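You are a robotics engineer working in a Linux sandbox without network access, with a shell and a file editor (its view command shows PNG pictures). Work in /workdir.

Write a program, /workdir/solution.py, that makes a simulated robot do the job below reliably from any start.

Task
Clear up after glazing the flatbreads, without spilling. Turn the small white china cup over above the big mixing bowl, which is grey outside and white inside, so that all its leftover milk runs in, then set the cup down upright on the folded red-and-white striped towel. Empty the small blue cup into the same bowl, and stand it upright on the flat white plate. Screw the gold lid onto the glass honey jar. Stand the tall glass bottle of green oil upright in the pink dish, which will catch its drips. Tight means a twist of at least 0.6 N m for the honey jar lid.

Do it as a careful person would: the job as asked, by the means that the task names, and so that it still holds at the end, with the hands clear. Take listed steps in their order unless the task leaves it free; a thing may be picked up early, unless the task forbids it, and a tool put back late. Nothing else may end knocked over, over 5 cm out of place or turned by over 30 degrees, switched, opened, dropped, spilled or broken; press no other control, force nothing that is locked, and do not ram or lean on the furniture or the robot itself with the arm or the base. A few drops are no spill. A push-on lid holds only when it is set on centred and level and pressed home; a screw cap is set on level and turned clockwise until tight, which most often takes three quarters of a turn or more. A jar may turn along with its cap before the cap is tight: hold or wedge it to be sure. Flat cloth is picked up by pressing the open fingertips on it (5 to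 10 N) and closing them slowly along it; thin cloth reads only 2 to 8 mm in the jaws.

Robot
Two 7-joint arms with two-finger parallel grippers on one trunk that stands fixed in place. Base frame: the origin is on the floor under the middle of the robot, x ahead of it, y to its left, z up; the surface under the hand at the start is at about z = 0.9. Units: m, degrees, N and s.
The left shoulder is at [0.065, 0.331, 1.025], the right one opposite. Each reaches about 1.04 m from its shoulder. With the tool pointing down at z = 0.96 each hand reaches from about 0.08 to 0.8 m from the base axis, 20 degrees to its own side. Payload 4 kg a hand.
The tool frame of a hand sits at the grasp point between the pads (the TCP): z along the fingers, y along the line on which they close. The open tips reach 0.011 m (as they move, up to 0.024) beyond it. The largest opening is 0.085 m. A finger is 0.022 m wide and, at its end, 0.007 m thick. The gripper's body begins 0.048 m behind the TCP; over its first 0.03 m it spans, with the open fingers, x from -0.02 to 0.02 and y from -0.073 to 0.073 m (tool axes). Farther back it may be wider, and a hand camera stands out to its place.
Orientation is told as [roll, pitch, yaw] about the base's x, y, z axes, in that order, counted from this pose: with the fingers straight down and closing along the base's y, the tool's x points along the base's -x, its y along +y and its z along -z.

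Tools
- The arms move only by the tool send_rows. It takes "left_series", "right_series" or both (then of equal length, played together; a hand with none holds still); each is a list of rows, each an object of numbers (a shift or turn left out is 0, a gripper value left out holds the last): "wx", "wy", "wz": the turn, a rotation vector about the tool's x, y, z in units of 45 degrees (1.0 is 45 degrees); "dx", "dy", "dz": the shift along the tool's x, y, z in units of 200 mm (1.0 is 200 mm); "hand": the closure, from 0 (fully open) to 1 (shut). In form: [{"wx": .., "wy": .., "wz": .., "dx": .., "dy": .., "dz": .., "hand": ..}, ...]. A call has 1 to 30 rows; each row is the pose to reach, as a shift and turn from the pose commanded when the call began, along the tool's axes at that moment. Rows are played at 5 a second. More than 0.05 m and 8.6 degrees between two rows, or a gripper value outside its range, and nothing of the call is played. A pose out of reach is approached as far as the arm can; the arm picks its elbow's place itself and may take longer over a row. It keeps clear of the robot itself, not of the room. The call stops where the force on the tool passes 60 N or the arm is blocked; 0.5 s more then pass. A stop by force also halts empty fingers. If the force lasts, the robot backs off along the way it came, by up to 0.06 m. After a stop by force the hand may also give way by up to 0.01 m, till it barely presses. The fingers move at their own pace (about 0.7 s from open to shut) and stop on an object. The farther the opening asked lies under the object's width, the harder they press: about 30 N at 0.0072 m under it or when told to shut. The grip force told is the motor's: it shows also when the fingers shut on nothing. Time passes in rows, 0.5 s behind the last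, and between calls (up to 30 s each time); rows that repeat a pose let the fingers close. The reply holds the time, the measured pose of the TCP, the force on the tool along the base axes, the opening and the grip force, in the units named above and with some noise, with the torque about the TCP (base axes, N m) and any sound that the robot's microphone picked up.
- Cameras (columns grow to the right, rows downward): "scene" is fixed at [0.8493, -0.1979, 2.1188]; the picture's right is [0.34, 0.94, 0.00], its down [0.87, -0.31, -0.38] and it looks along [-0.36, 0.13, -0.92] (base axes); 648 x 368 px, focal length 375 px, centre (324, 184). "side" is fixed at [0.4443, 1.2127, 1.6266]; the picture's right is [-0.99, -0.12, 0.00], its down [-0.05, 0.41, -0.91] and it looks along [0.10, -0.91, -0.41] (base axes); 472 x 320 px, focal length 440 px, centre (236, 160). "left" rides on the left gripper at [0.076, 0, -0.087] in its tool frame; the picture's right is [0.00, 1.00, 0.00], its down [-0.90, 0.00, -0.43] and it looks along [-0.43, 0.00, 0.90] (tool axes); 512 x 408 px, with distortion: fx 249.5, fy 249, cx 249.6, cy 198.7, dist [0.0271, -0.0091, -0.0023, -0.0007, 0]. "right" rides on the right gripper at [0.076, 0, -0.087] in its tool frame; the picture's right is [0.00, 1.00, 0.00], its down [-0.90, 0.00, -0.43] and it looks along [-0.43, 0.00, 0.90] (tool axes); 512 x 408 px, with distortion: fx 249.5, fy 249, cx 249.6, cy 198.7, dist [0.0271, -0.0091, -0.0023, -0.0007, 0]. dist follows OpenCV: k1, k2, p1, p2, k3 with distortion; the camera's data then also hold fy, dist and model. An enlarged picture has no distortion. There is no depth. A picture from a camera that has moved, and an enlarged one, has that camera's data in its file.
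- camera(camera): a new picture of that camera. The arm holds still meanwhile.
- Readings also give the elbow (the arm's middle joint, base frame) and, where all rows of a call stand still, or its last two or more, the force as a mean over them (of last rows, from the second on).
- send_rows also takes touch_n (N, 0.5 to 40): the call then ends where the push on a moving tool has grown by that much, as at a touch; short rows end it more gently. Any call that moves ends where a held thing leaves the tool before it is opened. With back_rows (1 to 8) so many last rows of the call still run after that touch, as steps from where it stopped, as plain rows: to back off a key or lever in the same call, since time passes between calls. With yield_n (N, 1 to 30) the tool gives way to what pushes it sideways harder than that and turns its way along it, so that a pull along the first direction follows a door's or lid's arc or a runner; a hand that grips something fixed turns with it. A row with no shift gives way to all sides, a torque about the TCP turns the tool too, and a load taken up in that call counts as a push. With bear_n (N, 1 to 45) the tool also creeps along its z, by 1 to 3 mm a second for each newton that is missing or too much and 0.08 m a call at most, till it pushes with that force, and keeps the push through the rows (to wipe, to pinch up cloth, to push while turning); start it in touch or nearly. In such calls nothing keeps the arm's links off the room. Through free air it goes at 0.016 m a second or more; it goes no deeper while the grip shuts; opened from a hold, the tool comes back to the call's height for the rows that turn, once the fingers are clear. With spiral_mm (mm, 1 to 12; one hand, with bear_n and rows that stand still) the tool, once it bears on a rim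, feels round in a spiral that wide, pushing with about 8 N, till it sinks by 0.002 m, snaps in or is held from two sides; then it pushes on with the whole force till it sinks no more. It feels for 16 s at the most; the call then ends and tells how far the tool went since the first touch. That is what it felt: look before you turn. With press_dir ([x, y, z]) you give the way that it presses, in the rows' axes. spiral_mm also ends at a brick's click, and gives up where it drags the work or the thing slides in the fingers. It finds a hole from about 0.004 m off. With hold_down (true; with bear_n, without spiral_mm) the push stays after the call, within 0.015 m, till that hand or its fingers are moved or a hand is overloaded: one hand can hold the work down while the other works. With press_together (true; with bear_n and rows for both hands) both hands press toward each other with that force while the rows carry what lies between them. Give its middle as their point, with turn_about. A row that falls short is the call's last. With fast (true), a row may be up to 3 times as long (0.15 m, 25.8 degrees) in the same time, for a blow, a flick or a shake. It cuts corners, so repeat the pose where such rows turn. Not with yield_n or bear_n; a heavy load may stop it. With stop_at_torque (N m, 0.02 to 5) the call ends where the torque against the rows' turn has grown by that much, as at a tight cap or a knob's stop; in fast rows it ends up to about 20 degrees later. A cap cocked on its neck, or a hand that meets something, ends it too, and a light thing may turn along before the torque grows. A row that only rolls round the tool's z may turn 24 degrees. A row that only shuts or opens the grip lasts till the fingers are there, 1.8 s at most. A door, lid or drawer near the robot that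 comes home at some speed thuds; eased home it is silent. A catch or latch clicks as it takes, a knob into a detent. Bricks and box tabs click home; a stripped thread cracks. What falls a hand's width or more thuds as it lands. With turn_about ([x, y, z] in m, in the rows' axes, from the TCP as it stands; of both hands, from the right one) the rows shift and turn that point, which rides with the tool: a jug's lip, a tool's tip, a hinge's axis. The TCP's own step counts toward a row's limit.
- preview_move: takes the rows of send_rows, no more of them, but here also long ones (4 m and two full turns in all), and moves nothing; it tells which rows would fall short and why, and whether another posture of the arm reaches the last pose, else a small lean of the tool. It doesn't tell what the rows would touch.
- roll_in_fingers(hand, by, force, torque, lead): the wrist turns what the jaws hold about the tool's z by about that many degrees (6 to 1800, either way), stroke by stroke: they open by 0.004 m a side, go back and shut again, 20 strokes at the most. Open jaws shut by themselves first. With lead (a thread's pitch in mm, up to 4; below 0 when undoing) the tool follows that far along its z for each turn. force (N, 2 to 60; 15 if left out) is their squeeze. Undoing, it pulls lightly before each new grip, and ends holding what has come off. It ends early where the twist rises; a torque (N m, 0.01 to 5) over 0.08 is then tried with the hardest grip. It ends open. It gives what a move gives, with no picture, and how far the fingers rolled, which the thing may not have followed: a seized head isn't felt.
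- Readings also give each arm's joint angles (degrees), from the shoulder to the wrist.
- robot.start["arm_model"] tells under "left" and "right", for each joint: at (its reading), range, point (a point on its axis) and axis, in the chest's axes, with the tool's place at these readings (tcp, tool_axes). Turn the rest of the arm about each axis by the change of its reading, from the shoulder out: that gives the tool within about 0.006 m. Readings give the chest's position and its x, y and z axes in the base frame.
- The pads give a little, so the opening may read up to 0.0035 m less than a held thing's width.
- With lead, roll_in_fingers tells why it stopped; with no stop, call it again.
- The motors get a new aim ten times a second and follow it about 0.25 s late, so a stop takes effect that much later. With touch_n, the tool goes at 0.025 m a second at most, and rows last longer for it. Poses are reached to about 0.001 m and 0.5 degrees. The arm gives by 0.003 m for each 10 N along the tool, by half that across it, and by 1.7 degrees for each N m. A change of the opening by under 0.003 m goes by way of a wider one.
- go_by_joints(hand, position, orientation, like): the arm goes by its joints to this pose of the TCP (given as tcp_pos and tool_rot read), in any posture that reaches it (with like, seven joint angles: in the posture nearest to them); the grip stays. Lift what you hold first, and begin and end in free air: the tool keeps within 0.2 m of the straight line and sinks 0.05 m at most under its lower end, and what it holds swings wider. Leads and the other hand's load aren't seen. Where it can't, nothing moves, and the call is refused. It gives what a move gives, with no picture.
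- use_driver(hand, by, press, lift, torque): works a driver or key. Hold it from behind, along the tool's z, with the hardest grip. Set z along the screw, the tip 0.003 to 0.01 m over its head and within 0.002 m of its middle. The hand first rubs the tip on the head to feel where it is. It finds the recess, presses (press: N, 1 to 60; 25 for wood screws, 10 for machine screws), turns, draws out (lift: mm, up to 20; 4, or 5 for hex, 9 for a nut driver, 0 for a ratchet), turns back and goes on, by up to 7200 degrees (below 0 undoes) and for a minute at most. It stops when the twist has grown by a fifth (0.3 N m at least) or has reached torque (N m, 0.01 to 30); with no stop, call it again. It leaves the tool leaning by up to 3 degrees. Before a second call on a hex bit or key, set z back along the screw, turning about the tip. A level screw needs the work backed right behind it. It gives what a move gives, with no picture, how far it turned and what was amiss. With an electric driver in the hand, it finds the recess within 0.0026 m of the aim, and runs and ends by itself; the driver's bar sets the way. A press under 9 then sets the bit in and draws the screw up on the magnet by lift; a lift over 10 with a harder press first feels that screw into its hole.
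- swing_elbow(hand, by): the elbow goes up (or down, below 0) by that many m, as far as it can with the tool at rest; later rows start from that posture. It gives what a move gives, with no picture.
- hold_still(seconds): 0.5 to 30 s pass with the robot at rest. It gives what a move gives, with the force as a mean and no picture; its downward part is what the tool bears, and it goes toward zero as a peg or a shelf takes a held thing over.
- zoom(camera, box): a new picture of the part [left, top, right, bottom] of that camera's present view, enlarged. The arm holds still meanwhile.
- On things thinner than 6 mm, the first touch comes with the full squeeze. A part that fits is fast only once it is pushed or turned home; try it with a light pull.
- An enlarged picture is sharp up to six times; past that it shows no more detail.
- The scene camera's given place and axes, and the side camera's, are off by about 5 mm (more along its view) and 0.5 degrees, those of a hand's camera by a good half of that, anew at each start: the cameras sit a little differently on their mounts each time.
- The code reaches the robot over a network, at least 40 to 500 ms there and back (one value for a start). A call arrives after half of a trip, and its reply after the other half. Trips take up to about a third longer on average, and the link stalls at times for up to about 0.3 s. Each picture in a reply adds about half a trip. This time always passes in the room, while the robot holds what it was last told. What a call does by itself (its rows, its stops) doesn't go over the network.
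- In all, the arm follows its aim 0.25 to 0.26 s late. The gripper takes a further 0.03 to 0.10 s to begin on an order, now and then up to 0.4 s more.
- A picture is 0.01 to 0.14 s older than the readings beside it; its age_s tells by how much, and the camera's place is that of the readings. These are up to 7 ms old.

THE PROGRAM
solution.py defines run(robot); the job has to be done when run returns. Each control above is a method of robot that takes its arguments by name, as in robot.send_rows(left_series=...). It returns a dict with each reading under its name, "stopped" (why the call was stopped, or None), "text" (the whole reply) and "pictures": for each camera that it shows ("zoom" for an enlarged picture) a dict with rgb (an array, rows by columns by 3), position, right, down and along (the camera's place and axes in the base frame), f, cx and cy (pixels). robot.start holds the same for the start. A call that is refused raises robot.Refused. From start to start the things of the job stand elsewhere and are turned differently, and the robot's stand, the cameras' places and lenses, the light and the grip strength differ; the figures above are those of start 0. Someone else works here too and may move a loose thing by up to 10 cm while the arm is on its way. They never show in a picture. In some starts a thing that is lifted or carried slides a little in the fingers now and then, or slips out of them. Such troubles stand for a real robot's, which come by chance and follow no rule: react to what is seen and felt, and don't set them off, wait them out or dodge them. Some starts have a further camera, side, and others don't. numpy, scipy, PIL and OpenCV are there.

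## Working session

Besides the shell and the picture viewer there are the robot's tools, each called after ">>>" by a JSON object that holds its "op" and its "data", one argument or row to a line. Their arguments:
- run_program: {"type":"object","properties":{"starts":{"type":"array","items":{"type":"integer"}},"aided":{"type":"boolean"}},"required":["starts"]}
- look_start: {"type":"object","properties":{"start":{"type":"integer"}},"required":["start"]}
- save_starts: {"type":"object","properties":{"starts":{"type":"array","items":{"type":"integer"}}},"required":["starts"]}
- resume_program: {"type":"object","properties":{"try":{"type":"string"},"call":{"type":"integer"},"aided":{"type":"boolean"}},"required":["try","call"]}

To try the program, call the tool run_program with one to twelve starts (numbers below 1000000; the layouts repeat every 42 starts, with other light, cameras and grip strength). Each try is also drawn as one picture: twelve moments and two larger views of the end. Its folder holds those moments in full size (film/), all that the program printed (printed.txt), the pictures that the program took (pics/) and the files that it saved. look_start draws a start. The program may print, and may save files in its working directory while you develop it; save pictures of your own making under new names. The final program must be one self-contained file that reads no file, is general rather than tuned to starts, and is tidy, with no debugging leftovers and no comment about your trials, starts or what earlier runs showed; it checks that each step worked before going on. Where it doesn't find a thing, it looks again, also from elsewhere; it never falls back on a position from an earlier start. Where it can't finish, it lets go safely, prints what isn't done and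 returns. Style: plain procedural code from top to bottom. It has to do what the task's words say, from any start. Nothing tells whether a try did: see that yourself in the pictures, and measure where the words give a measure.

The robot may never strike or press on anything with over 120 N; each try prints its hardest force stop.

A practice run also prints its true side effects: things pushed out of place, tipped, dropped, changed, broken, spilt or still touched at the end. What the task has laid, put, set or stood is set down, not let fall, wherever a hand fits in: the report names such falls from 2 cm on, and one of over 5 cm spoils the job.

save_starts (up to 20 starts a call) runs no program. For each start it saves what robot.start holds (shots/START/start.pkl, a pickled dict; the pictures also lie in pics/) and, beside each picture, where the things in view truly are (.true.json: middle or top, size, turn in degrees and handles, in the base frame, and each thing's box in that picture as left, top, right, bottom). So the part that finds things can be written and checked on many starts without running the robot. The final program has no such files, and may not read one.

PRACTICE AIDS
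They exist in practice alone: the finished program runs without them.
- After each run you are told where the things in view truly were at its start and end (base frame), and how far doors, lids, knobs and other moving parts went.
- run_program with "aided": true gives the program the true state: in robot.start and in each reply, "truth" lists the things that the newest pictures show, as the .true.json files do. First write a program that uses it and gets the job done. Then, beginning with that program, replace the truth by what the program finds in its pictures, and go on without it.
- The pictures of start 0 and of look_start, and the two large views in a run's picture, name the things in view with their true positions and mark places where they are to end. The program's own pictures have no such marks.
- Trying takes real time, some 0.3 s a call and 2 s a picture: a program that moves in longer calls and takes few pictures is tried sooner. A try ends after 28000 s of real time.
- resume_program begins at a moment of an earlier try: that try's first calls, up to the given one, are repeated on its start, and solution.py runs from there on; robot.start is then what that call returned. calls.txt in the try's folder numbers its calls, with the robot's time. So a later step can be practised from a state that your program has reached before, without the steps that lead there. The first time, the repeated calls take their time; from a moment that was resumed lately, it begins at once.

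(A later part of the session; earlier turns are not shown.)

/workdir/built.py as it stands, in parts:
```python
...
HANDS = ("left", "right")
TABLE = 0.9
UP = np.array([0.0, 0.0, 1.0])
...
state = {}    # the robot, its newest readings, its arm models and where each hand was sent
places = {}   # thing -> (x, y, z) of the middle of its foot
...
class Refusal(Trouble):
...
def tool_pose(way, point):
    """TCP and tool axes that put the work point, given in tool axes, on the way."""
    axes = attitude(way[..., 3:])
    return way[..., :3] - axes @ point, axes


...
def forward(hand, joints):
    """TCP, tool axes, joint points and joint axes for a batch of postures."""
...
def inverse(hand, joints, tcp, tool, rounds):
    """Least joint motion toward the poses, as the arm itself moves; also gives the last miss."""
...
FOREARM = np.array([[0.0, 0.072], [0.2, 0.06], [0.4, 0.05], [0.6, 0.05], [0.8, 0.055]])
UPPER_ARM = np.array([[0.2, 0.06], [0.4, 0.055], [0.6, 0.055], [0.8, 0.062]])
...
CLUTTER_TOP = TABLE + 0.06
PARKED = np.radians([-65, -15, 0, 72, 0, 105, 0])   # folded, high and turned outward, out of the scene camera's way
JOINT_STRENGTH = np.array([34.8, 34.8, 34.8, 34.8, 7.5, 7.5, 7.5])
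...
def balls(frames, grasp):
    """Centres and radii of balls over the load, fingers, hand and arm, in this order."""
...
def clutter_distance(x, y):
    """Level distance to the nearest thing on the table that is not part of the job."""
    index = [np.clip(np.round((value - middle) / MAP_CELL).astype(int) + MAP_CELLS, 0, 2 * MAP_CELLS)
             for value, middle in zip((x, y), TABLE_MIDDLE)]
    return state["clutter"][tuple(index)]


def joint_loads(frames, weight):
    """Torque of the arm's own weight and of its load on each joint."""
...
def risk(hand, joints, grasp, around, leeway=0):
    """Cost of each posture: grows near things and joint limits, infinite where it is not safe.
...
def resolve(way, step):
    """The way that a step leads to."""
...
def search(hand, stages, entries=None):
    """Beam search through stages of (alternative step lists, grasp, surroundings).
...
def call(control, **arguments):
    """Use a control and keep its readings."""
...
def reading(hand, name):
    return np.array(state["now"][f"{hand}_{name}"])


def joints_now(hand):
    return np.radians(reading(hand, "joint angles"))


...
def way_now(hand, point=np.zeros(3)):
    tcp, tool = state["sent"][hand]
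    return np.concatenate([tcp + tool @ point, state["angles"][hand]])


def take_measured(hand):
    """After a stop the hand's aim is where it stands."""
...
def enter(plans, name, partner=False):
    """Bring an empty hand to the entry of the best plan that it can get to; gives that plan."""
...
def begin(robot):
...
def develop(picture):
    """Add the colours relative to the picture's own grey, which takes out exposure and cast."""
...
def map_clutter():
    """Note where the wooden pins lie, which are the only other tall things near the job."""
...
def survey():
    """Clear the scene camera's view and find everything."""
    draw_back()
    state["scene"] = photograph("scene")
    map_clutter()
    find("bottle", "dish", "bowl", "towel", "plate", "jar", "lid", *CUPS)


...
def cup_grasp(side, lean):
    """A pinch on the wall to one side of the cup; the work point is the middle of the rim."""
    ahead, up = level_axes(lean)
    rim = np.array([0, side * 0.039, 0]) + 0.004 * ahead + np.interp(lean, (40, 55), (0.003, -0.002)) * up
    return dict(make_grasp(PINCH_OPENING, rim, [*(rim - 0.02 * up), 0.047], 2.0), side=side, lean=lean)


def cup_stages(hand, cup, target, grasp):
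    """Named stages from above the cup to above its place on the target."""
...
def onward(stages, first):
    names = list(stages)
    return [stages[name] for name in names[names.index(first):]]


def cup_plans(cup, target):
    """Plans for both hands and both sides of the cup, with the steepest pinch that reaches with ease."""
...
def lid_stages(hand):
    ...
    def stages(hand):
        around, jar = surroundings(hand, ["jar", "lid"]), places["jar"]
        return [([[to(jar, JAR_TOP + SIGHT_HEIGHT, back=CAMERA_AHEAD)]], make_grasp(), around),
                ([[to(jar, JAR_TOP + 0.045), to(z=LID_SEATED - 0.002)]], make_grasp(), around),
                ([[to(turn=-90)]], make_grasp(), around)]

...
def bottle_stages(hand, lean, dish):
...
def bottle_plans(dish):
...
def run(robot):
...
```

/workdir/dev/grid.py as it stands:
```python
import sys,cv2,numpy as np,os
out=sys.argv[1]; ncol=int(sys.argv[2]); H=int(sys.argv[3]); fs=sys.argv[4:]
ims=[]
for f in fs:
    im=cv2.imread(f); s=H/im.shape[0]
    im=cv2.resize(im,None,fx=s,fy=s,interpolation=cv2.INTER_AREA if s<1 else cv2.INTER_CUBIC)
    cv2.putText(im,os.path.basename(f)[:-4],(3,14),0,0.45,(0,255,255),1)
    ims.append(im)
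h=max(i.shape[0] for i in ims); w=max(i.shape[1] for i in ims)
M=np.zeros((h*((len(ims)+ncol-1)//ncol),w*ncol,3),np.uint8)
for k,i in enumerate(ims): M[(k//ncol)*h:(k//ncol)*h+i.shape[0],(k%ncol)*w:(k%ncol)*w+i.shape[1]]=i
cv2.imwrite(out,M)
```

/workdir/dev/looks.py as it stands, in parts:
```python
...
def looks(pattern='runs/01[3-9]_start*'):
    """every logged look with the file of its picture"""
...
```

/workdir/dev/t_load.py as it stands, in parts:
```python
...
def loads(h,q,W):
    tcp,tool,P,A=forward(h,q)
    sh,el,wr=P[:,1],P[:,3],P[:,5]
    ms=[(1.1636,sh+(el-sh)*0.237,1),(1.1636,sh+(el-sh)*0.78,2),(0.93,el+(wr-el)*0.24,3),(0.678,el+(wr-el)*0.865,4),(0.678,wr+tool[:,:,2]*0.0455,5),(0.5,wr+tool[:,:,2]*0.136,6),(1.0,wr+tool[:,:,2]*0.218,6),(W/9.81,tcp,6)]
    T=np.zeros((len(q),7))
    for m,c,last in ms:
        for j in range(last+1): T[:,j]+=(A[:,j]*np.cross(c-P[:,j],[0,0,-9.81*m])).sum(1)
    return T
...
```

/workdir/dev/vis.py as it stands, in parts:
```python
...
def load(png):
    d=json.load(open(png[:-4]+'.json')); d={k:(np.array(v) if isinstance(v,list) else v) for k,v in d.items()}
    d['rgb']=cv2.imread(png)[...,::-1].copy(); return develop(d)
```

```bash
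cd /workdir; cat dev/vis.py; cat > dev/why.py <<'E'
# helpers: rebuild a state from a run's log and tell why a leg is unsafe
import sys,pickle,json,re
exec(open('/workdir/built.py').read())
np.set_printoptions(precision=3,suppress=True,linewidth=200)
class R: pass
def setup(run,n):
    s=int(run.split('start')[1]); r=R(); r.start=pickle.load(open(f'/workdir/shots/{s%42}/start.pkl','rb')); begin(r)
    state['scene']=develop(r.start['pictures']['scene']); map_clutter()
    now=dict(r.start); state['now']=now
    for l in open(run+'/log.txt'):
        m=re.match(r'(\d+) t\S+ (\S+) (.) \d+ p (\[.*?\]) r (\[.*?\]) F (\[.*?\]) T (\[.*?\]) w (\S+) q (\[.*?\])',l)
        if m and int(m[1])<=n:
            h='left' if m[3]=='l' else 'right'
            now[h+'_tcp_pos']=eval(m[4]); now[h+'_tool_rot']=eval(m[5]); now[h+'_gripper_width']=float(m[8]); now[h+'_joint angles']=eval(m[9])
    for l in open(run+'/looks.jsonl'):
        d=json.loads(l)
        if d['n']<=n:
            for k,t in d['truth'].items(): places[k]=np.array([t[0],t[1],t[2] if t[2]<0.93 else TABLE])
            last=d
    places[last['name']]=np.array(last['place'])
    for h in HANDS: take_measured(h)
def explain(hand,joints,grasp,around):
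    arm=state['arms'][hand]; fr=forward(hand,joints); c,r=balls(fr,grasp); c=c[0]; cyl,oth=around
    out=[]
    g=np.hypot(clutter_distance(c[:,0],c[:,1]),np.maximum(c[:,2]-CLUTTER_TOP,0))-r; out.append((g.min(),'clutter',g.argmin()))
    for cx,cy,rad,top in cyl:
        g=np.hypot(np.maximum(np.hypot(c[:,0]-cx,c[:,1]-cy)-rad,0),np.maximum(c[:,2]-top,0))-r; out.append((g.min(),'cyl(%.2f,%.2f,%.3f)'%(cx,cy,rad),g.argmin()))
    wh=len(r)-len(FOREARM)-len(UPPER_ARM); sh,el=fr[2][0,1],fr[2][0,3]
    for share in (-0.3,0,0.3,0.6):
        own=sh+share*((el-sh) if share>0 else 0.42*UP); g=np.linalg.norm(c[:wh]-own,axis=1)-r[:wh]-0.06; out.append((g.min(),'self',g.argmin()))
    sl=np.degrees(np.minimum(joints-arm['range'][:,0],arm['range'][:,1]-joints))[0]; st=np.abs(joint_loads(fr,grasp['weight']))[0]/JOINT_STRENGTH
    return 'gap %.3f %s ball %d'%min(out)+' slack %.0f(j%d) strain %.2f(j%d) table %.3f'%(sl.min(),sl.argmin()+1,st.max(),st.argmax()+1,(c[:,2]-r)[len(grasp['load'])+6:].min()-TABLE)
def walk(hand,stages,picks=None):
    way=way_now(hand,stages[0][1]['point']); q=joints_now(hand)[None]
    for i,(options,grasp,around) in enumerate(stages):
        for step in options[picks[i] if picks else len(options)//2]:
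            goal=resolve(way,step); ch=goal-way; n=int(max(np.ceil(max(np.linalg.norm(ch[:3])/0.04,np.linalg.norm(ch[3:])/10)),1))
            for k in range(1,n+1):
                q2,miss=inverse(hand,q,*tool_pose((way+ch*k/n)[None],grasp['point']),3)
                print(i,np.degrees(q2[0]).round(),'miss %.4f stride %.0f risk %.1f'%(miss[0],np.degrees(np.abs(q2-q)).max(),risk(hand,q2,grasp,around,1)[0]),explain(hand,q2,grasp,around)); q=q2
            way=goal
E
python3 - <<'E'
exec(open('/workdir/dev/why.py').read())
setup('runs/014_start96',159); state['angles']['left']=np.array([-70,86,0.]); take_measured('left'); print(places, way_now('left'))
st=onward(bottle_stages('left',86,places['dish']),'take'); print(len(search('left',st)),len(search('left',st[:2]))); walk('left',st[:2])
E
grep -n "ENTER bottle" -A6 runs/014_start117/log.txt | cut -c1-220; grep -n "ENTER blue" -A6 runs/014_start89/log.txt | cut -c1-220
```

```text
import sys,glob,json,pickle,time,os
for f in sorted(glob.glob('/workdir/parts/[0-4]*.py')): exec(open(f).read())
np.set_printoptions(precision=3,suppress=True,linewidth=220)
NAMES={'stoneware mixing bowl':'bowl','folded tea towel':'towel','side plate':'plate','deep dish':'dish','honey jar':'jar','honey jar lid':'lid','olive oil bottle':'bottle'}
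def truth(s):
    out={}
    for f in glob.glob(f'/workdir/shots/{s}/pics/000_*.true.json'):
        T=json.load(open(f))['things']
        for t in T:
            if t['name'] in NAMES: out[NAMES[t['name']]]=np.array([*t['centre'][:2],TABLE])
        c=[t for t in T if t['name']=='ramekin']
        if len(c)==2: out['white cup'],out['blue cup']=[np.array([*t['centre'][:2],TABLE]) for t in c]
    return out
def load(png):
    d=json.load(open(png[:-4]+'.json')); d={k:(np.array(v) if isinstance(v,list) else v) for k,v in d.items()}
    d['rgb']=cv2.imread(png)[...,::-1].copy(); return develop(d)
{'bowl': array([ 0.586, -0.175,  0.9  ]), 'towel': array([0.277, 0.059, 0.899]), 'plate': array([0.872, 0.057, 0.9  ]), 'jar': array([ 0.383, -0.102,  0.9  ]), 'bottle': array([0.466, 0.389, 0.9  ]), 'dish': array([0.9  , 0.311, 0.9  ]), 'lid': array([ 0.333, -0.181,  0.9  ]), 'white cup': array([0.266, 0.052, 0.917]), 'blue cup': array([0.875, 0.068, 0.906])} [  0.422   0.511   1.308 -69.699  86.      0.021]
0 0
0 [ 84. -50. 103.  75. -38.  96.  90.] miss 0.0000 stride 6 risk 0.0 gap 0.247 self ball 2 slack 21(j6) strain 0.44(j2) table 0.120
0 [ 83. -50. 103.  81. -37.  92.  94.] miss 0.0000 stride 6 risk 0.0 gap 0.248 self ball 2 slack 25(j6) strain 0.43(j2) table 0.120
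0 [ 83. -51. 103.  86. -37.  87.  98.] miss 0.0000 stride 5 risk 0.0 gap 0.245 self ball 14 slack 30(j6) strain 0.41(j2) table 0.119
0 [ 84. -49. 103.  90. -39.  83.  99.] miss 0.0000 stride 4 risk 0.0 gap 0.235 self ball 15 slack 34(j6) strain 0.40(j5) table 0.121
0 [ 86. -47. 102.  93. -41.  79. 100.] miss 0.0000 stride 4 risk 0.0 gap 0.226 self ball 15 slack 38(j6) strain 0.40(j5) table 0.123
1 [ 86. -45. 100.  90. -42.  81.  97.] miss 0.0000 stride 3 risk inf gap 0.234 self ball 20 slack 36(j6) strain 1.06(j5) table 0.125
1 [ 86. -44.  99.  87. -43.  83.  94.] miss 0.0000 stride 3 risk inf gap 0.239 cyl(0.28,0.06,0.105) ball 4 slack 34(j6) strain 1.07(j5) table 0.127
162:== ENTER bottle left cost 34 [  0.503   0.461   1.308 -10.     70.      0.   ] [0. 0. 0.]
163-158 t312.9 carry_bottle/set_fingers l 1 p [0.5039, 0.4602, 1.3079] r [-0.2, 69.7, 169.6] F [1.4, 0.1, -0.6] T [-0.01, 0.03, 0.01] w 0.0853 q [-44, -10, 4, 104, -68, 59, 83] 
164-   look spot bottle left 159 err [-0.6  3.9] score 0.86 off 6
165-160 t315.1 make_room/carry_bottle l 4 p [0.5625, 0.4483, 1.2385] r [0.2, 70.1, 170.3] F [0.1, -0.3, -0.4] T [-0.02, -0.02, 0.01] w 0.0853 q [-39, -3, -1, 112, -80, 45, 97] 
166-161 t318.7 make_room/carry_bottle l 14 p [0.6284, 0.4363, 1.2377] r [0.3, 70.0, 170.4] F [0.1, -0.1, 0.5] T [-0.02, -0.02, -0.01] w 0.0853 q [-34, 4, -5, 105, -81, 36, 95] 
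167-162 t320.2 grip/set_fingers l 1 p [0.6278, 0.4355, 1.238] r [0.6, 70.1, 170.5] F [-0.4, -2.0, -0.3] T [-0.07, -0.05, -0.07] w 0.0294 q [-34, 4, -5, 106, -82, 37, 95] 
168-163 t324.1 make_room/carry_bottle l 12 p [0.6274, 0.4368, 1.2946] r [0.4, 69.8, 170.6] F [0.6, -0.2, -17.0] T [0.07, -0.07, -0.02] w 0.0294 q [-33, 2, -4, 96, -68, 40, 78] 
--
202:== ENTER bottle left cost 66 [ 0.499  0.366  1.308 90.    86.     0.   ] [0. 0. 0.]
203-194 t395.2 carry_bottle/set_fingers l 1 p [0.4995, 0.3661, 1.308] r [-0.5, 86.0, -90.5] F [0.1, 0.1, 0.1] T [-0.04, -0.03, -0.02] w 0.0846 q [-118, -43, -110, 70, 46, 90, -89] 
204-   look spot bottle left 195 err [-2.  -2.7] score 0.70 off 6
205-!!!! Trying to stand the oil bottle in the dish: the left hand has no clear way with the bottle (take).
206-196 t397.6 attempt/back_off l 5 p [0.4983, 0.2813, 1.3141] r [0.2, 86.0, -89.8] F [-0.6, 0.1, 0.8] T [-0.03, -0.01, 0.02] w 0.0846 q [-117, -49, -112, 56, 43, 102, -83] 
207-197 t398.4 back_off/set_fingers l 1 p [0.4982, 0.2817, 1.3139] r [-0.4, 86.0, -90.3] F [-0.2, 0.4, -0.1] T [-0.01, 0.0, 0.01] w 0.0846 q [-117, -49, -112, 57, 43, 102, -83] 
208-198 t399.3 back_off/set_fingers r 1 p [0.167, -0.5563, 1.3078] r [0.0, 18.0, 115.1] F [-0.5, -0.1, -0.1] T [0.03, -0.02, 0.01] w 0.0851 q [-63, -15, 1, 72, 1, 105, -1] 
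--
215:== ENTER bottle left cost 61 [ 0.477  0.368  1.308 80.    86.     0.   ] [0. 0. 0.]
216-205 t416.3 carry_bottle/set_fingers l 1 p [0.4774, 0.3683, 1.3084] r [-0.6, 86.0, -100.3] F [-0.3, 0.6, -0.3] T [0.05, 0.01, 0.05] w 0.0846 q [-103, -41, -98, 84, 46, 77, -90] 
217-   look spot bottle left 206 err [-2.5 -0.6] score 0.65 off 6
218-207 t418.4 stand_bottle/carry_bottle l 4 p [0.4849, 0.4186, 1.2363] r [-1.3, 86.2, -100.9] F [-0.2, -0.8, -0.5] T [0.02, -0.01, -0.02] w 0.0846 q [-107, -44, -99, 96, 46, 65, -100] 
219-208 t421.9 stand_bottle/carry_bottle l 14 p [0.4971, 0.4857, 1.2381] r [-0.6, 86.0, -100.4] F [0.4, -0.7, -0.2] T [-0.02, 0.02, 0.03] w 0.0846 q [-113, -43, -97, 99, 50, 56, -102] 
220-209 t423.4 grip/set_fingers l 1 p [0.4974, 0.4852, 1.2383] r [0.7, 86.0, -99.4] F [2.3, -0.3, 0.3] T [-0.05, -0.03, -0.05] w 0.0296 q [-113, -43, -97, 100, 50, 55, -102] 
221-210 t427.2 stand_bottle/carry_bottle l 12 p [0.4974, 0.4852, 1.2951] r [3.1, 85.9, -96.9] F [0.1, -0.2, -16.2] T [-0.11, -0.03, -0.02] w 0.0296 q [-112, -38, -96, 93, 51, 60, -95] 
62:== ENTER blue cup left cost 348 [ 0.47   0.187  1.016 15.    40.     0.   ] [0.005 0.039 0.   ]
63-   look spot blue cup left 61 err [-4.4  5.4] score 0.90 off 14
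64-62 t106.8 clear_cup/close_in l 1 p [0.4517, 0.2437, 1.0115] r [0.1, 40.0, -165.1] F [0.8, -0.1, -0.3] T [0.0, 0.03, -0.02] w 0.0852 q [-42, 6, -80, 128, 62, 41, -96] 
65-   look spot blue cup left 63 err [-4.7  4.9] score 0.87 off 7
66-!!!! Trying to empty the blue cup into the bowl and stand it on the plate: the left hand has no clear way with the blue cup (pinch).
67-64 t109.0 attempt/back_off l 5 p [0.3994, 0.228, 1.0786] r [0.1, 40.1, -165.1] F [0.3, 0.2, 1.0] T [0.02, 0.0, 0.01] w 0.0852 q [-21, -18, -48, 122, 21, 41, -57] 
68-65 t109.8 back_off/set_fingers l 1 p [0.3995, 0.2284, 1.0782] r [0.0, 40.0, -165.1] F [-0.8, -0.8, -0.3] T [0.02, 0.0, 0.01] w 0.0852 q [-21, -18, -49, 122, 21, 41, -57] 
--
77:== ENTER blue cup left cost 348 [  0.483   0.259   1.016 -45.     40.      0.   ] [ 0.005 -0.039  0.   ]
78-   look spot blue cup left 74 err [2.8 6.4] score 0.87 off 3
79-75 t129.3 attempt/clear_cup l 4 p [0.5004, 0.1975, 0.9806] r [0.0, 39.9, 134.9] F [0.6, 0.0, 0.5] T [0.01, 0.03, 0.0] w 0.0339 q [-128, -26, -104, 123, -78, 62, 112] 
80-76 t131.6 attempt/clear_cup l 8 p [0.5006, 0.1976, 0.9438] r [0.0, 40.0, 134.9] F [0.3, 0.6, 0.3] T [0.02, 0.02, 0.0] w 0.0339 q [-133, -31, -108, 126, -85, 64, 120] 
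81-77 t132.8 grip/set_fingers l 1 p [0.5005, 0.1978, 0.9441] r [-0.3, 39.9, 134.8] F [-0.6, 0.2, 0.6] T [0.09, -0.09, 0.04] w 0.0095 q [-132, -31, -108, 126, -85, 63, 120] 
82-78 t136.3 attempt/clear_cup l 14 p [0.5003, 0.1966, 1.1085] r [0.1, 40.0, 135.0] F [-0.2, -0.3, -1.8] T [-0.03, 0.08, -0.01] w 0.0095 q [-107, -15, -86, 107, -57, 66, 85] 
83-79 t139.4 clear_cup/carry l 12 p [0.5901, -0.0117, 1.1058] r [-0.1, 39.8, 116.8] F [0.1, -0.5, -2.1] T [-0.06, 0.09, 0.0] w 0.0092 q [-124, -36, -111, 78, -72, 78, 79] 
```

```bash
cd /workdir; python3 - <<'E'
exec(open('/workdir/dev/why.py').read())
setup('runs/014_start96',156); 
for h in HANDS: state['now'][h+'_joint angles']=np.degrees(PARKED).tolist()
for i in range(2):
  for p in sorted(bottle_plans(places['dish']),key=lambda p:p['cost'])[:8]: print(p['hand'],round(p['cost']),np.degrees(p['posture']).round(),p['entry'][3:5],p['legs'][2][0][3])
  print()
print('lid')
setup('runs/014_start114',95); state['angles']['right']=np.array([30,0,0.]); take_measured('right'); places['lid']=np.array([0.3205,-0.202,0.9])
st=onward(lid_stages('right'),'second sight'); print(len(search('right',st)),len(search('right',st[:2])))
for k in range(4): walk('right',st[:1],[k]); print()
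E
grep -n "ENTER lid" -B3 runs/014_start114/log.txt | cut -c1-220
```

```text
left 43 [ 74. -63.  73.  82. -17.  78.  69.] [-60.  86.] -15.0
left 44 [ 74. -63.  73.  82. -17.  78.  69.] [-60.  86.] -30.0
left 46 [ -96.   74. -124.   79.    5.   75.   52.] [-60.  86.] -30.0
left 48 [ 74. -79.  13. 122.  63.  60. -30.] [-20.  86.] -5.0
left 49 [ 74. -63.  73.  82. -17.  78.  69.] [-60.  86.] 0.0
left 51 [  76.  -69.   13.  109. -126.  -76.  155.] [-20.  70.] -5.0
left 51 [ -90.   66. -106.   65.  -12.   90.   67.] [-70.  86.] -10.0
left 53 [ 73.  65. 108.  62.  14.  95. -64.] [90. 86.] 15.0

left 43 [-113.  -71.  -60.   59.    0.   94.  -55.] [90. 86.] 30.0
left 44 [-100.   68. -113.   79.   -8.   76.   62.] [-60.  86.] -15.0
left 45 [-100.   68. -113.   79.   -8.   76.   62.] [-60.  86.] -30.0
left 45 [ 88. -69.  68.  68.  -8.  89.  63.] [-70.  86.] -25.0
left 47 [ 70.  72. 122.  62.   0.  94. -54.] [90. 86.] 30.0
left 47 [ 66. -67.  61.  94.  -9.  64.  60.] [-50.  86.] -20.0
left 50 [ -3. -12.  70. 115. -71.  96. 111.] [-30.  86.] 0.0
left 52 [ 77. -63.   6. 114.  62.  81. -43.] [-10.  70.] -10.0

lid
0 0
0 [-71. -30. -60. 122. -26.  76.  42.] miss 0.0000 stride 7 risk 6.3 gap 0.014 cyl(-0.01,0.00,0.045) ball 16 slack 23(j4) strain 0.23(j4) table 0.137
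0 [-75. -33. -61. 121. -29.  78.  34.] miss 0.0000 stride 7 risk inf gap -0.008 cyl(-0.01,0.00,0.045) ball 16 slack 24(j4) strain 0.23(j4) table 0.135
0 [-78. -36. -63. 120. -32.  80.  27.] miss 0.0000 stride 7 risk inf gap -0.029 cyl(-0.01,0.00,0.045) ball 16 slack 25(j4) strain 0.22(j4) table 0.132
0 [-82. -39. -63. 119. -34.  83.  20.] miss 0.0000 stride 7 risk inf gap -0.048 cyl(-0.01,0.00,0.045) ball 16 slack 26(j4) strain 0.22(j2) table 0.130
0 [-85. -42. -63. 118. -37.  86.  12.] miss 0.0000 stride 8 risk inf gap -0.060 cyl(-0.01,0.00,0.045) ball 16 slack 27(j4) strain 0.24(j2) table 0.127
0 [-87. -45. -63. 116. -39.  89.   4.] miss 0.0000 stride 8 risk inf gap -0.063 cyl(-0.01,0.00,0.045) ball 16 slack 28(j6) strain 0.27(j2) table 0.123
0 [-90. -48. -62. 115. -41.  92.  -4.] miss 0.0000 stride 8 risk inf gap -0.057 cyl(-0.01,0.00,0.045) ball 16 slack 25(j6) strain 0.29(j2) table 0.120
0 [-92. -51. -62. 114. -44.  95. -12.] miss 0.0000 stride 8 risk inf gap -0.046 cyl(-0.01,0.00,0.045) ball 16 slack 22(j6) strain 0.31(j2) table 0.116
0 [-94. -54. -61. 113. -46.  98. -21.] miss 0.0000 stride 9 risk inf gap -0.032 cyl(-0.01,0.00,0.045) ball 16 slack 19(j6) strain 0.33(j2) table 0.113
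0 [-96. -57. -60. 111. -48. 101. -30.] miss 0.0000 stride 9 risk inf gap -0.017 cyl(-0.01,0.00,0.045) ball 16 slack 16(j6) strain 0.35(j2) table 0.110
0 [-98. -60. -59. 110. -50. 104. -39.] miss 0.0000 stride 9 risk inf gap -0.002 cyl(-0.01,0.00,0.045) ball 16 slack 13(j6) strain 0.37(j2) table 0.106
0 [-99. -62. -58. 108. -52. 108. -48.] miss 0.0000 stride 9 risk 9.0 gap 0.009 cyl(-0.01,0.00,0.045) ball 24 slack 9(j6) strain 0.39(j2) table 0.103
0 [-101.  -65.  -56.  107.  -54.  111.  -57.] miss 0.0000 stride 9 risk 7.2 gap 0.017 cyl(-0.01,0.00,0.045) ball 24 slack 6(j6) strain 0.41(j2) table 0.100
0 [-103.  -67.  -55.  106.  -56.  114.  -67.] miss 0.0000 stride 10 risk 6.4 gap 0.026 cyl(-0.01,0.00,0.045) ball 24 slack 3(j6) strain 0.42(j2) table 0.097
0 [-104.  -69.  -54.  104.  -58.  117.  -77.] miss 0.0000 stride 10 risk inf gap 0.035 cyl(-0.01,0.00,0.045) ball 24 slack 0(j6) strain 0.44(j2) table 0.094

0 [-70. -30. -59. 122. -27.  76.  41.] miss 0.0000 stride 8 risk 7.1 gap 0.011 cyl(-0.01,0.00,0.045) ball 16 slack 23(j4) strain 0.23(j4) table 0.137
0 [-74. -34. -61. 121. -30.  79.  34.] miss 0.0000 stride 8 risk inf gap -0.013 cyl(-0.01,0.00,0.045) ball 16 slack 24(j4) strain 0.23(j4) table 0.134
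0 [-77. -37. -62. 120. -33.  81.  26.] miss 0.0000 stride 8 risk inf gap -0.037 cyl(-0.01,0.00,0.045) ball 16 slack 25(j4) strain 0.22(j4) table 0.131
0 [-79. -41. -62. 119. -35.  84.  18.] miss 0.0000 stride 8 risk inf gap -0.059 cyl(-0.01,0.00,0.045) ball 16 slack 26(j4) strain 0.23(j2) table 0.128
0 [-81. -44. -62. 118. -38.  88.  10.] miss 0.0000 stride 8 risk inf gap -0.072 cyl(-0.01,0.00,0.045) ball 16 slack 27(j4) strain 0.25(j2) table 0.124
0 [-84. -48. -61. 117. -40.  91.   2.] miss 0.0000 stride 8 risk inf gap -0.072 cyl(-0.01,0.00,0.045) ball 16 slack 26(j6) strain 0.28(j2) table 0.121
0 [-85. -51. -60. 115. -43.  95.  -7.] miss 0.0000 stride 9 risk inf gap -0.072 cyl(-0.01,0.00,0.045) ball 16 slack 22(j6) strain 0.30(j2) table 0.117
0 [-87. -54. -59. 114. -45.  98. -15.] miss 0.0000 stride 9 risk inf gap -0.070 cyl(-0.01,0.00,0.045) ball 16 slack 19(j6) strain 0.33(j2) table 0.113
0 [-89. -57. -58. 113. -47. 102. -24.] miss 0.0000 stride 9 risk inf gap -0.056 cyl(-0.01,0.00,0.045) ball 16 slack 15(j6) strain 0.35(j2) table 0.109
0 [-90. -60. -57. 111. -49. 105. -34.] miss 0.0000 stride 9 risk inf gap -0.042 cyl(-0.01,0.00,0.045) ball 16 slack 12(j6) strain 0.37(j2) table 0.105
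0 [-92. -63. -56. 110. -51. 109. -43.] miss 0.0000 stride 10 risk inf gap -0.030 cyl(-0.01,0.00,0.045) ball 24 slack 8(j6) strain 0.39(j2) table 0.102

0 [-66. -24. -60. 122. -22.  71.  55.] miss 0.0000 stride 6 risk 0.0 gap 0.059 cyl(-0.01,0.00,0.045) ball 16 slack 23(j4) strain 0.23(j4) table 0.139
0 [-65. -20. -64. 121. -19.  69.  60.] miss 0.0000 stride 5 risk 0.0 gap 0.084 cyl(-0.01,0.00,0.045) ball 16 slack 24(j4) strain 0.23(j4) table 0.139
0 [-65. -15. -67. 120. -15.  67.  65.] miss 0.0000 stride 5 risk 0.0 gap 0.111 cyl(-0.01,0.00,0.045) ball 16 slack 25(j4) strain 0.24(j4) table 0.139
0 [-66. -11. -72. 118. -11.  66.  69.] miss 0.0001 stride 5 risk 0.0 gap 0.141 cyl(-0.01,0.00,0.045) ball 16 slack 27(j4) strain 0.24(j4) table 0.139
0 [-68.  -5. -79. 117.  -5.  64.  72.] miss 0.0003 stride 7 risk 0.0 gap 0.151 self ball 4 slack 28(j4) strain 0.24(j4) table 0.139
0 [-61.   5. -81. 116.   6.  63.  68.] miss 0.0038 stride 11 risk 0.0 gap 0.157 self ball 4 slack 29(j4) strain 0.24(j4) table 0.139
0 [-56.  11. -81. 114.  12.  65.  70.] miss 0.0001 stride 6 risk 0.0 gap 0.162 cyl(0.31,0.01,0.105) ball 0 slack 31(j4) strain 0.23(j4) table 0.139
0 [-53.  15. -81. 113.  16.  66.  75.] miss 0.0000 stride 5 risk 0.0 gap 0.159 cyl(0.31,0.01,0.105) ball 0 slack 32(j4) strain 0.23(j4) table 0.139
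0 [-50.  19. -81. 111.  20.  67.  81.] miss 0.0000 stride 6 risk 0.0 gap 0.156 cyl(0.31,0.01,0.105) ball 0 slack 34(j4) strain 0.23(j4) table 0.139
0 [-48.  22. -82. 110.  24.  69.  88.] miss 0.0000 stride 6 risk 0.0 gap 0.153 cyl(0.31,0.01,0.105) ball 0 slack 35(j4) strain 0.23(j4) table 0.139
0 [-47.  26. -83. 108.  27.  71.  95.] miss 0.0000 stride 7 risk 0.0 gap 0.151 cyl(0.31,0.01,0.105) ball 0 slack 37(j4) strain 0.23(j2) table 0.139

0 [-65. -24. -60. 122. -22.  72.  54.] miss 0.0000 stride 5 risk 0.0 gap 0.057 cyl(-0.01,0.00,0.045) ball 16 slack 23(j4) strain 0.23(j4) table 0.139
0 [-64. -20. -63. 121. -19.  70.  59.] miss 0.0000 stride 5 risk 0.0 gap 0.079 cyl(-0.01,0.00,0.045) ball 16 slack 24(j4) strain 0.23(j4) table 0.139
0 [-64. -17. -67. 120. -17.  68.  64.] miss 0.0000 stride 5 risk 0.0 gap 0.103 cyl(-0.01,0.00,0.045) ball 16 slack 25(j4) strain 0.24(j4) table 0.139
0 [-64. -13. -71. 118. -13.  66.  69.] miss 0.0000 stride 4 risk 0.0 gap 0.129 cyl(-0.01,0.00,0.045) ball 16 slack 27(j4) strain 0.24(j4) table 0.139
0 [-66.  -8. -78. 117.  -9.  65.  72.] miss 0.0001 stride 6 risk 0.0 gap 0.142 cyl(0.31,0.01,0.105) ball 3 slack 28(j4) strain 0.24(j4) table 0.139
0 [-77.  -4. -92. 116.  -5.  64.  77.] miss 0.0013 stride 14 risk 0.0 gap 0.144 cyl(0.31,0.01,0.105) ball 3 slack 29(j4) strain 0.24(j4) table 0.139
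0 [-87.  -7. -99. 115.  -7.  64.  91.] miss 0.0000 stride 14 risk 0.0 gap 0.139 cyl(0.31,0.01,0.105) ball 0 slack 30(j4) strain 0.24(j4) table 0.139
0 [ -93.   -9. -103.  113.   -9.   65.  103.] miss 0.0000 stride 13 risk 0.0 gap 0.132 cyl(0.31,0.01,0.105) ball 0 slack 32(j4) strain 0.24(j4) table 0.139
0 [ -98.  -10. -107.  112.  -11.   65.  115.] miss 0.0000 stride 12 risk 0.0 gap 0.126 cyl(0.31,0.01,0.105) ball 0 slack 33(j4) strain 0.24(j4) table 0.139
0 [-103.  -11. -111.  111.  -12.   66.  126.] miss 0.0000 stride 11 risk 0.0 gap 0.120 cyl(0.31,0.01,0.105) ball 0 slack 34(j4) strain 0.24(j4) table 0.139
0 [-107.  -12. -114.  109.  -12.   66.  137.] miss 0.0000 stride 11 risk 0.0 gap 0.115 cyl(0.31,0.01,0.105) ball 0 slack 36(j4) strain 0.24(j4) table 0.139
0 [-110.  -13. -117.  108.  -13.   66.  148.] miss 0.0000 stride 11 risk 0.0 gap 0.110 cyl(0.31,0.01,0.105) ball 0 slack 27(j7) strain 0.24(j2) table 0.139
0 [-113.  -14. -120.  106.  -14.   67.  158.] miss 0.0000 stride 10 risk 0.0 gap 0.107 cyl(0.31,0.01,0.105) ball 0 slack 17(j7) strain 0.26(j2) table 0.139
0 [-117.  -15. -123.  105.  -14.   67.  168.] miss 0.0000 stride 10 risk 1.9 gap 0.104 cyl(0.31,0.01,0.105) ball 0 slack 7(j7) strain 0.28(j2) table 0.139
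0 [-120.  -16. -125.  104.  -14.   68.  179.] miss 0.0000 stride 10 risk inf gap 0.102 cyl(0.31,0.01,0.105) ball 0 slack -4(j7) strain 0.30(j2) table 0.139

93-   look spot jar sceneZ 90 err [-1.4 17.1] score 0.72 off 39
94-   look spot lid sceneZ 91 err [-3.8 15.1] score 0.90 off 37
95-92 t166.8 travel/go_to_posture r 0 p [0.2589, -0.2442, 0.9964] r [-0.1, 0.0, -150.0] F [-0.1, 0.2, -0.1] T [-0.02, -0.02, -0.04] w 0.085 q [-66, -28, -57, 123, -24, 74, 49] 
96:== ENTER lid right cost 60 [ 0.259 -0.244  0.997 30.     0.     0.   ] [0. 0. 0.]
--
105-   look spot jar sceneZ 101 err [-1.9 16.7] score 0.70 off 15
106-   look spot lid sceneZ 102 err [-6.3 14.1] score 0.91 off 16
107-103 t178.8 travel/go_to_posture r 0 p [0.2649, -0.2573, 0.9972] r [0.1, 0.1, -135.0] F [-0.6, 0.2, 1.6] T [-0.03, -0.01, -0.01] w 0.085 q [-44, -14, -48, 123, -12, 67, 46] 
108:== ENTER lid right cost 61 [ 0.265 -0.258  0.997 45.     0.     0.   ] [0. 0. 0.]
```

```bash
cd /workdir; python3 - <<'E'
exec(open('/workdir/dev/why.py').read())
setup('runs/014_start89',63); state['angles']['left']=np.array([15,40,0.]); take_measured('left'); print(places)
g=cup_grasp(1,40)
st=onward(cup_stages('left','blue cup','plate',g),'pinch'); print(len(search('left',st)),len(search('left',st[:2]))); walk('left',st[:2])
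E
grep -n "ENTER blue" -B3 runs/014_start89/log.txt | cut -c1-220
```

```text
{'bowl': array([ 0.696, -0.121,  0.9  ]), 'towel': array([0.336, 0.024, 0.899]), 'plate': array([0.82 , 0.167, 0.9  ]), 'jar': array([ 0.446, -0.375,  0.9  ]), 'bottle': array([0.536, 0.384, 0.9  ]), 'dish': array([0.747, 0.382, 0.9  ]), 'lid': array([ 0.28 , -0.143,  0.9  ]), 'white cup': array([0.344, 0.   , 0.917]), 'blue cup': array([0.523, 0.221, 0.9  ])}
0 0
0 [ -31.   14.  -70.  127.   72.   45. -103.] miss 0.0020 stride 11 risk 0.0 gap 0.056 cyl(0.54,0.38,0.056) ball 3 slack 18(j4) strain 0.23(j4) table 0.121
0 [ -27.   20.  -65.  125.   79.   46. -106.] miss 0.0001 stride 7 risk 0.6 gap 0.039 cyl(0.54,0.38,0.056) ball 3 slack 20(j4) strain 0.28(j2) table 0.105
0 [ -21.   25.  -60.  129.   89.   48. -118.] miss 0.0000 stride 11 risk 0.6 gap 0.039 cyl(0.54,0.38,0.056) ball 3 slack 16(j4) strain 0.32(j2) table 0.068
1 [ -25.   20.  -63.  126.   81.   46. -108.] miss 0.0000 stride 9 risk 0.0 gap 0.050 cyl(0.54,0.38,0.056) ball 4 slack 19(j4) strain 0.31(j2) table 0.098
1 [-31.  15. -67. 122.  71.  45. -97.] miss 0.0000 stride 11 risk 0.0 gap 0.050 cyl(0.54,0.38,0.056) ball 4 slack 23(j4) strain 0.27(j2) table 0.132
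1 [-38.  11. -72. 118.  61.  44. -86.] miss 0.0000 stride 11 risk 0.0 gap 0.050 cyl(0.54,0.38,0.056) ball 4 slack 27(j4) strain 0.28(j4) table 0.147
1 [-47.   7. -78. 114.  51.  45. -74.] miss 0.0001 stride 12 risk 0.0 gap 0.050 cyl(0.54,0.38,0.056) ball 4 slack 31(j4) strain 0.30(j4) table 0.148
1 [-65.   2. -90. 109.  38.  45. -60.] miss 0.0013 stride 18 risk 0.0 gap 0.050 cyl(0.54,0.38,0.056) ball 4 slack 36(j4) strain 0.32(j4) table 0.149
59-   look spot bowl sceneZ 58 err [ 0.5 -3.1] score 0.81 off 8
60-59 t103.5 travel/go_to_posture l 0 p [0.3495, 0.4827, 1.0276] r [-39.6, 33.9, -166.8] F [-0.8, 0.0, -0.1] T [0.02, -0.01, 0.0] w 0.0852 q [-53, 2, -71, 134, 62, 62, -83] 
61-60 t105.6 travel/go_to_posture l 0 p [0.4562, 0.2229, 1.0131] r [0.1, 39.9, -165.1] F [-0.3, -0.1, 0.7] T [-0.01, 0.0, -0.01] w 0.0852 q [-30, 10, -75, 125, 65, 48, -101] 
62:== ENTER blue cup left cost 348 [ 0.47   0.187  1.016 15.    40.     0.   ] [0.005 0.039 0.   ]
--
74-   look spot bowl sceneZ 71 err [ 0.1 -2.2] score 0.80 off 16
75-72 t124.0 travel/go_to_posture l 0 p [0.4076, 0.2781, 1.1978] r [-10.2, 10.7, 128.2] F [0.2, -0.1, -1.1] T [-0.02, -0.02, 0.01] w 0.0852 q [-65, -9, -59, 84, -12, 86, 56] 
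76-73 t127.5 travel/go_to_posture l 0 p [0.4525, 0.234, 1.0131] r [0.2, 39.8, 134.9] F [-0.2, 0.1, 0.4] T [0.0, -0.01, -0.03] w 0.0852 q [-118, -15, -92, 125, -65, 60, 109] 
77:== ENTER blue cup left cost 348 [  0.483   0.259   1.016 -45.     40.      0.   ] [ 0.005 -0.039  0.   ]
```

```bash
cd /workdir; cp built.py solution.py; cat >> solution.py <<'E'

def run(robot):
    np.set_printoptions(precision=3, suppress=True, linewidth=200)
    begin(robot)
    survey()
    lists = [bottle_plans(places["dish"]), cup_plans("white cup", "towel")]
    for plans in lists:
        seen = []
        for plan in sorted(plans, key=lambda p: p["cost"]):
            if any(np.abs(plan["posture"] - q).max() < 0.3 for q in seen) or len(seen) >= 7:
                continue
            seen.append(plan["posture"])
            hand = plan["hand"]
            try:
                enter([plan], "x")
            except Trouble as t:
                print(t); continue
            want = forward(hand, plan["posture"][None])[2][0, 3]
            print(hand, 'plan', np.degrees(plan["posture"]).round(), 'got', np.degrees(joints_now(hand)).round(), 'elbow', want, reading(hand, 'elbow'))
            if np.abs(plan["posture"] - joints_now(hand)).max() > 0.1:
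                t = state['now']['time']
                r = call("swing_elbow", hand=hand, by=float(want[2] - reading(hand, 'elbow')[2]))
                print('    swung', np.degrees(joints_now(hand)).round(), reading(hand, 'elbow'), round(r['time'] - t, 1), {k: v for k, v in r.items() if k not in robot.start and k != 'text' and 'mean' not in k})
E
```

```text
(no output)
```

>>> {"op": "run_program", "data": {
  "starts": [96,114],
  "aided": true
}}

```text
start 96: the program ran to its end; ended at 232 s after 69 calls; force stops 0; side effects: none; picture: runs/015_start96/film.png
truly, at the start (base frame, m): ramekin middle [0.323, 0.292, 0.923], turned -72.0 degrees; stoneware mixing bowl middle [0.586, -0.175, 0.962], turned 93.0 degrees; folded tea towel middle [0.277, 0.059, 0.908], turned 175.0 degrees; ramekin middle [0.515, 0.206, 0.923], turned -141.0 degrees; side plate middle [0.872, 0.057, 0.91], turned -104.0 degrees; honey jar middle [0.391, -0.127, 0.948], turned 169.0 degrees; olive oil bottle middle [0.471, 0.388, 1.096], turned -5.0 degrees; deep dish middle [0.9, 0.311, 0.92], turned 180.0 degrees; honey jar lid middle [0.258, -0.15, 0.907], turned -180.0 degrees
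truly, at the end (base frame, m): ramekin middle [0.323, 0.292, 0.923], turned -72.0 degrees; stoneware mixing bowl middle [0.586, -0.175, 0.962], turned 93.0 degrees; folded tea towel middle [0.277, 0.059, 0.908], turned 175.0 degrees; ramekin middle [0.515, 0.206, 0.923], turned -141.0 degrees; side plate middle [0.872, 0.057, 0.91], turned -104.0 degrees; honey jar middle [0.391, -0.127, 0.948], turned 169.0 degrees; olive oil bottle middle [0.471, 0.388, 1.096], turned -5.0 degrees; deep dish middle [0.9, 0.311, 0.92], turned 180.0 degrees; red dough scraper middle [0.325, 0.416, 0.903], turned -177.0 degrees; honey jar lid middle [0.258, -0.15, 0.907], turned -180.0 degrees
 [ 69. -48.  93.  83. -38.  89.  88.] elbow [-0.029  0.714  1.172] [-0.041  0.618  1.311]
    swung [ 75. -69.  64.  83.  -8.  76.  61.] [-0.033  0.707  1.183] 2.3 {}
left plan [ -98.   75. -125.   80.    5.   76.   51.] got [-107.   46.  -82.   80.  -40.   90.   89.] elbow [-0.009  0.73   1.138] [-0.038  0.616  1.317]
    swung [ -98.   75. -126.   80.    5.   75.   50.] [-0.009  0.73   1.135] 2.9 {}
left plan [ 74. -80.   9. 122.  63.  63. -31.] got [  5. -42.  50. 123. -56.  55.  91.] elbow [-0.047  0.73   1.1  ] [-0.218  0.359  1.341]
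    swung [ 57. -76.  22. 123.  46.  44. -14.] [-0.157  0.674  1.132] 5.0 {'left hand out of reach, approached as far as the arm can': 'row 1'}
left plan [ -42.  -24.  -81.  109.   63.   82. -103.] got [ -43.  -26.  -80.  109.   62.   79. -102.] elbow [-0.08   0.218  1.406] [-0.09   0.207  1.4  ]
left plan [ 74. -63.   4. 114.  59.  80. -43.] got [ 15. -50.  25. 114.  -5.  45.  25.] elbow [-0.039  0.691  1.217] [-0.244  0.419  1.301]
    swung [ 68. -62.   7. 114.  56.  74. -39.] [-0.075  0.675  1.22 ] 3.6 {}
left plan [-105.   61. -104.   80.  160.  -79. -108.] got [-105.   40.  -70.   80.  132.  -96.  -85.] elbow [-0.049  0.679  1.233] [-0.017  0.585  1.35 ]
    swung [-105.   61. -104.   80.  161.  -79. -108.] [-0.047  0.681  1.232] 2.4 {}
left plan [ -92.   65. -105.   67.  -14.   90.   68.] got [-93.  51. -77.  67. -38.  99.  85.] elbow [0.032 0.709 1.206] [0.031 0.653 1.295]
    swung [ -92.   65. -103.   67.  -16.   90.   69.] [0.032 0.703 1.21 ] 2.0 {}
left plan [-91.  48. -92. 110.   9.  81.  97.] got [-91.  48. -92. 110.   9.  81.  98.] elbow [0.043 0.64  1.31 ] [0.041 0.639 1.309]
left plan [ 68. -23.  99. 121. -12.  75. 123.] got [ 68. -26.  96. 121. -10.  74. 118.] elbow [0.012 0.482 1.415] [0.004 0.503 1.407]
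right plan [ 27.  34. -64. 102.  66.  33. -49.] got [ 28.  32. -61. 102.  63.  31. -47.] elbow [ 0.269 -0.234  1.378] [ 0.256 -0.233  1.382]
left plan [  39.   12.  -27.  116. -143.  -83.   39.] got [  37.   12.  -30.  116. -143.  -83.   38.] elbow [0.129 0.282 1.437] [0.132 0.281 1.438]
right plan [ 48.  22. -13. 101. -15.  20.  28.] got [ 48.  22. -14. 101. -13.  20.  26.] elbow [ 0.168 -0.217  1.416] [ 0.168 -0.219  1.415]
right plan [ 61.  20.  -8. 104.  26.  19. -30.] got [ 61.  20.  -8. 103.  26.  19. -30.] elbow [ 0.133 -0.209  1.421] [ 0.134 -0.211  1.421]
right plan [ 37.  33. -16.  82. -35.  56.  88.] got [ 36.  34. -18.  82. -34.  55.  87.] elbow [ 0.247 -0.195  1.377] [ 0.25  -0.2    1.379]

start 114: the program ran to its end; ended at 68 s after 33 calls; force stops 0; side effects: none; picture: runs/015_start114/film.png
truly, at the start (base frame, m): ramekin middle [0.406, 0.237, 0.923], turned -95.0 degrees; stoneware mixing bowl middle [0.785, -0.193, 0.962], turned 36.0 degrees; folded tea towel middle [0.308, 0.014, 0.908], turned 153.0 degrees; ramekin middle [0.534, 0.409, 0.923], turned -86.0 degrees; side plate middle [0.861, 0.11, 0.91], turned -180.0 degrees; honey jar middle [0.568, -0.435, 0.948], turned 125.0 degrees; olive oil bottle middle [0.69, 0.225, 1.096], turned 72.0 degrees; deep dish middle [0.945, 0.315, 0.92], turned -71.0 degrees; honey jar lid middle [0.321, -0.2, 0.907], turned -180.0 degrees; red dough scraper middle [0.388, 0.366, 0.903], turned -177.0 degrees
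truly, at the end (base frame, m): ramekin middle [0.406, 0.237, 0.923], turned -95.0 degrees; stoneware mixing bowl middle [0.785, -0.193, 0.962], turned 36.0 degrees; folded tea towel middle [0.308, 0.014, 0.908], turned 153.0 degrees; ramekin middle [0.534, 0.409, 0.923], turned -86.0 degrees; side plate middle [0.861, 0.11, 0.91], turned -180.0 degrees; honey jar middle [0.568, -0.435, 0.948], turned 125.0 degrees; olive oil bottle middle [0.69, 0.225, 1.096], turned 72.0 degrees; deep dish middle [0.945, 0.315, 0.92], turned -71.0 degrees; red dough scraper middle [0.388, 0.366, 0.903], turned -177.0 degrees; honey jar lid middle [0.321, -0.2, 0.907], turned -180.0 degrees
right plan [ 23.  28. -47. 101.  27.  21.  -6.] got [ 23.  28. -47. 101.  27.  21.  -5.] elbow [ 0.239 -0.263  1.4  ] [ 0.24  -0.261  1.398]
right plan [ 16.  31. -46.  96.  -5.  28.  42.] got [ 17.  31. -46.  96.  -4.  29.  42.] elbow [ 0.265 -0.276  1.388] [ 0.266 -0.275  1.386]
right plan [ 26.  31. -57. 101.  73.  43. -74.] got [ 27.  30. -54. 101.  71.  41. -73.] elbow [ 0.258 -0.244  1.386] [ 0.248 -0.243  1.391]
right plan [ 20.  29. -39.  95.   3.  24.  24.] got [ 20.  30. -39.  95.   4.  24.  23.] elbow [ 0.254 -0.267  1.393] [ 0.255 -0.265  1.393]
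right plan [  3.  41. -68. 102.  26.  20.  19.] got [  3.  40. -67. 102.  25.  20.  19.] elbow [ 0.331 -0.327  1.347] [ 0.329 -0.327  1.35 ]
right plan [ 36.  37. -62. 102.  91.  55. -95.] got [ 37.  36. -60. 102.  90.  53. -95.] elbow [ 0.269 -0.19   1.362] [ 0.26  -0.192  1.368]
right plan [ 39.  21. -18. 109.  23.   5. -16.] got [ 39.  21. -19. 108.  23.   6. -16.] elbow [ 0.177 -0.241  1.419] [ 0.179 -0.24   1.419]
```

```bash
cd /workdir; ls runs/014_start84/pics | grep -v json | sed -n '75,100p' | tr '\n' ' '; grep -n "look spot bottle left\|look spot dish left" runs/014_start84/log.txt runs/014_start96/log.txt; ls runs/014_start96/pics | grep left.png | tr '\n' ' '
```

```text
runs/014_start84/log.txt:161:   look spot bottle left 156 err [-3.9  0.4] score 0.82 off 4
runs/014_start84/log.txt:169:   look spot dish left 164 err [-25.5  -7.8] score 0.00 off 6
runs/014_start96/log.txt:165:   look spot bottle left 159 err [-5.4  1.5] score 0.62 off 4
runs/014_start96/log.txt:178:   look spot bottle left 170 err [-4.2  2.5] score 0.79 off 4
runs/014_start96/log.txt:192:   look spot bottle left 182 err [-2.2 -7.5] score 0.60 off 4
runs/014_start96/log.txt:211:   look spot bottle left 199 err [-4.4  1.6] score 0.79 off 4
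runs/014_start96/log.txt:236:   look spot bottle left 220 err [-5.  2.] score 0.77 off 3
runs/014_start96/log.txt:261:   look spot dish left 242 err [-3.7 -3.9] score 0.86 off 5
runs/014_start96/log.txt:279:   look spot bottle left 258 err [-4.6  2.8] score 0.67 off 2
runs/014_start96/log.txt:303:   look spot dish left 281 err [-6.6  0.8] score 0.84 off 4
000_left.png 032_left.png 061_left.png 062_left.png 073_left.png 098_left.png 099_left.png 189_left.png 201_left.png 214_left.png 233_left.png 256_left.png 281_left.png 298_left.png 323_left.png 
```

```bash
cd /workdir; ls runs/014_start84/pics | grep "left.png" | tr '\n' ' '; python3 dev/grid.py v/a.png 2 560 runs/014_start96/pics/233_left.png runs/014_start84/pics/$(ls runs/014_start84/pics | grep "left.png" | tail -1) runs/014_start96/pics/241_zoom.png runs/014_start96/film/08_427s.png; python3 -c "
import cv2;i=cv2.imread('/workdir/v/a.png');print(i.shape);s=1450/i.shape[1];cv2.imwrite('/workdir/v/a.png',cv2.resize(i,None,fx=s,fy=s,interpolation=cv2.INTER_AREA))"
```

```text
000_left.png 187_left.png 196_left.png (1120, 1972, 3)
```

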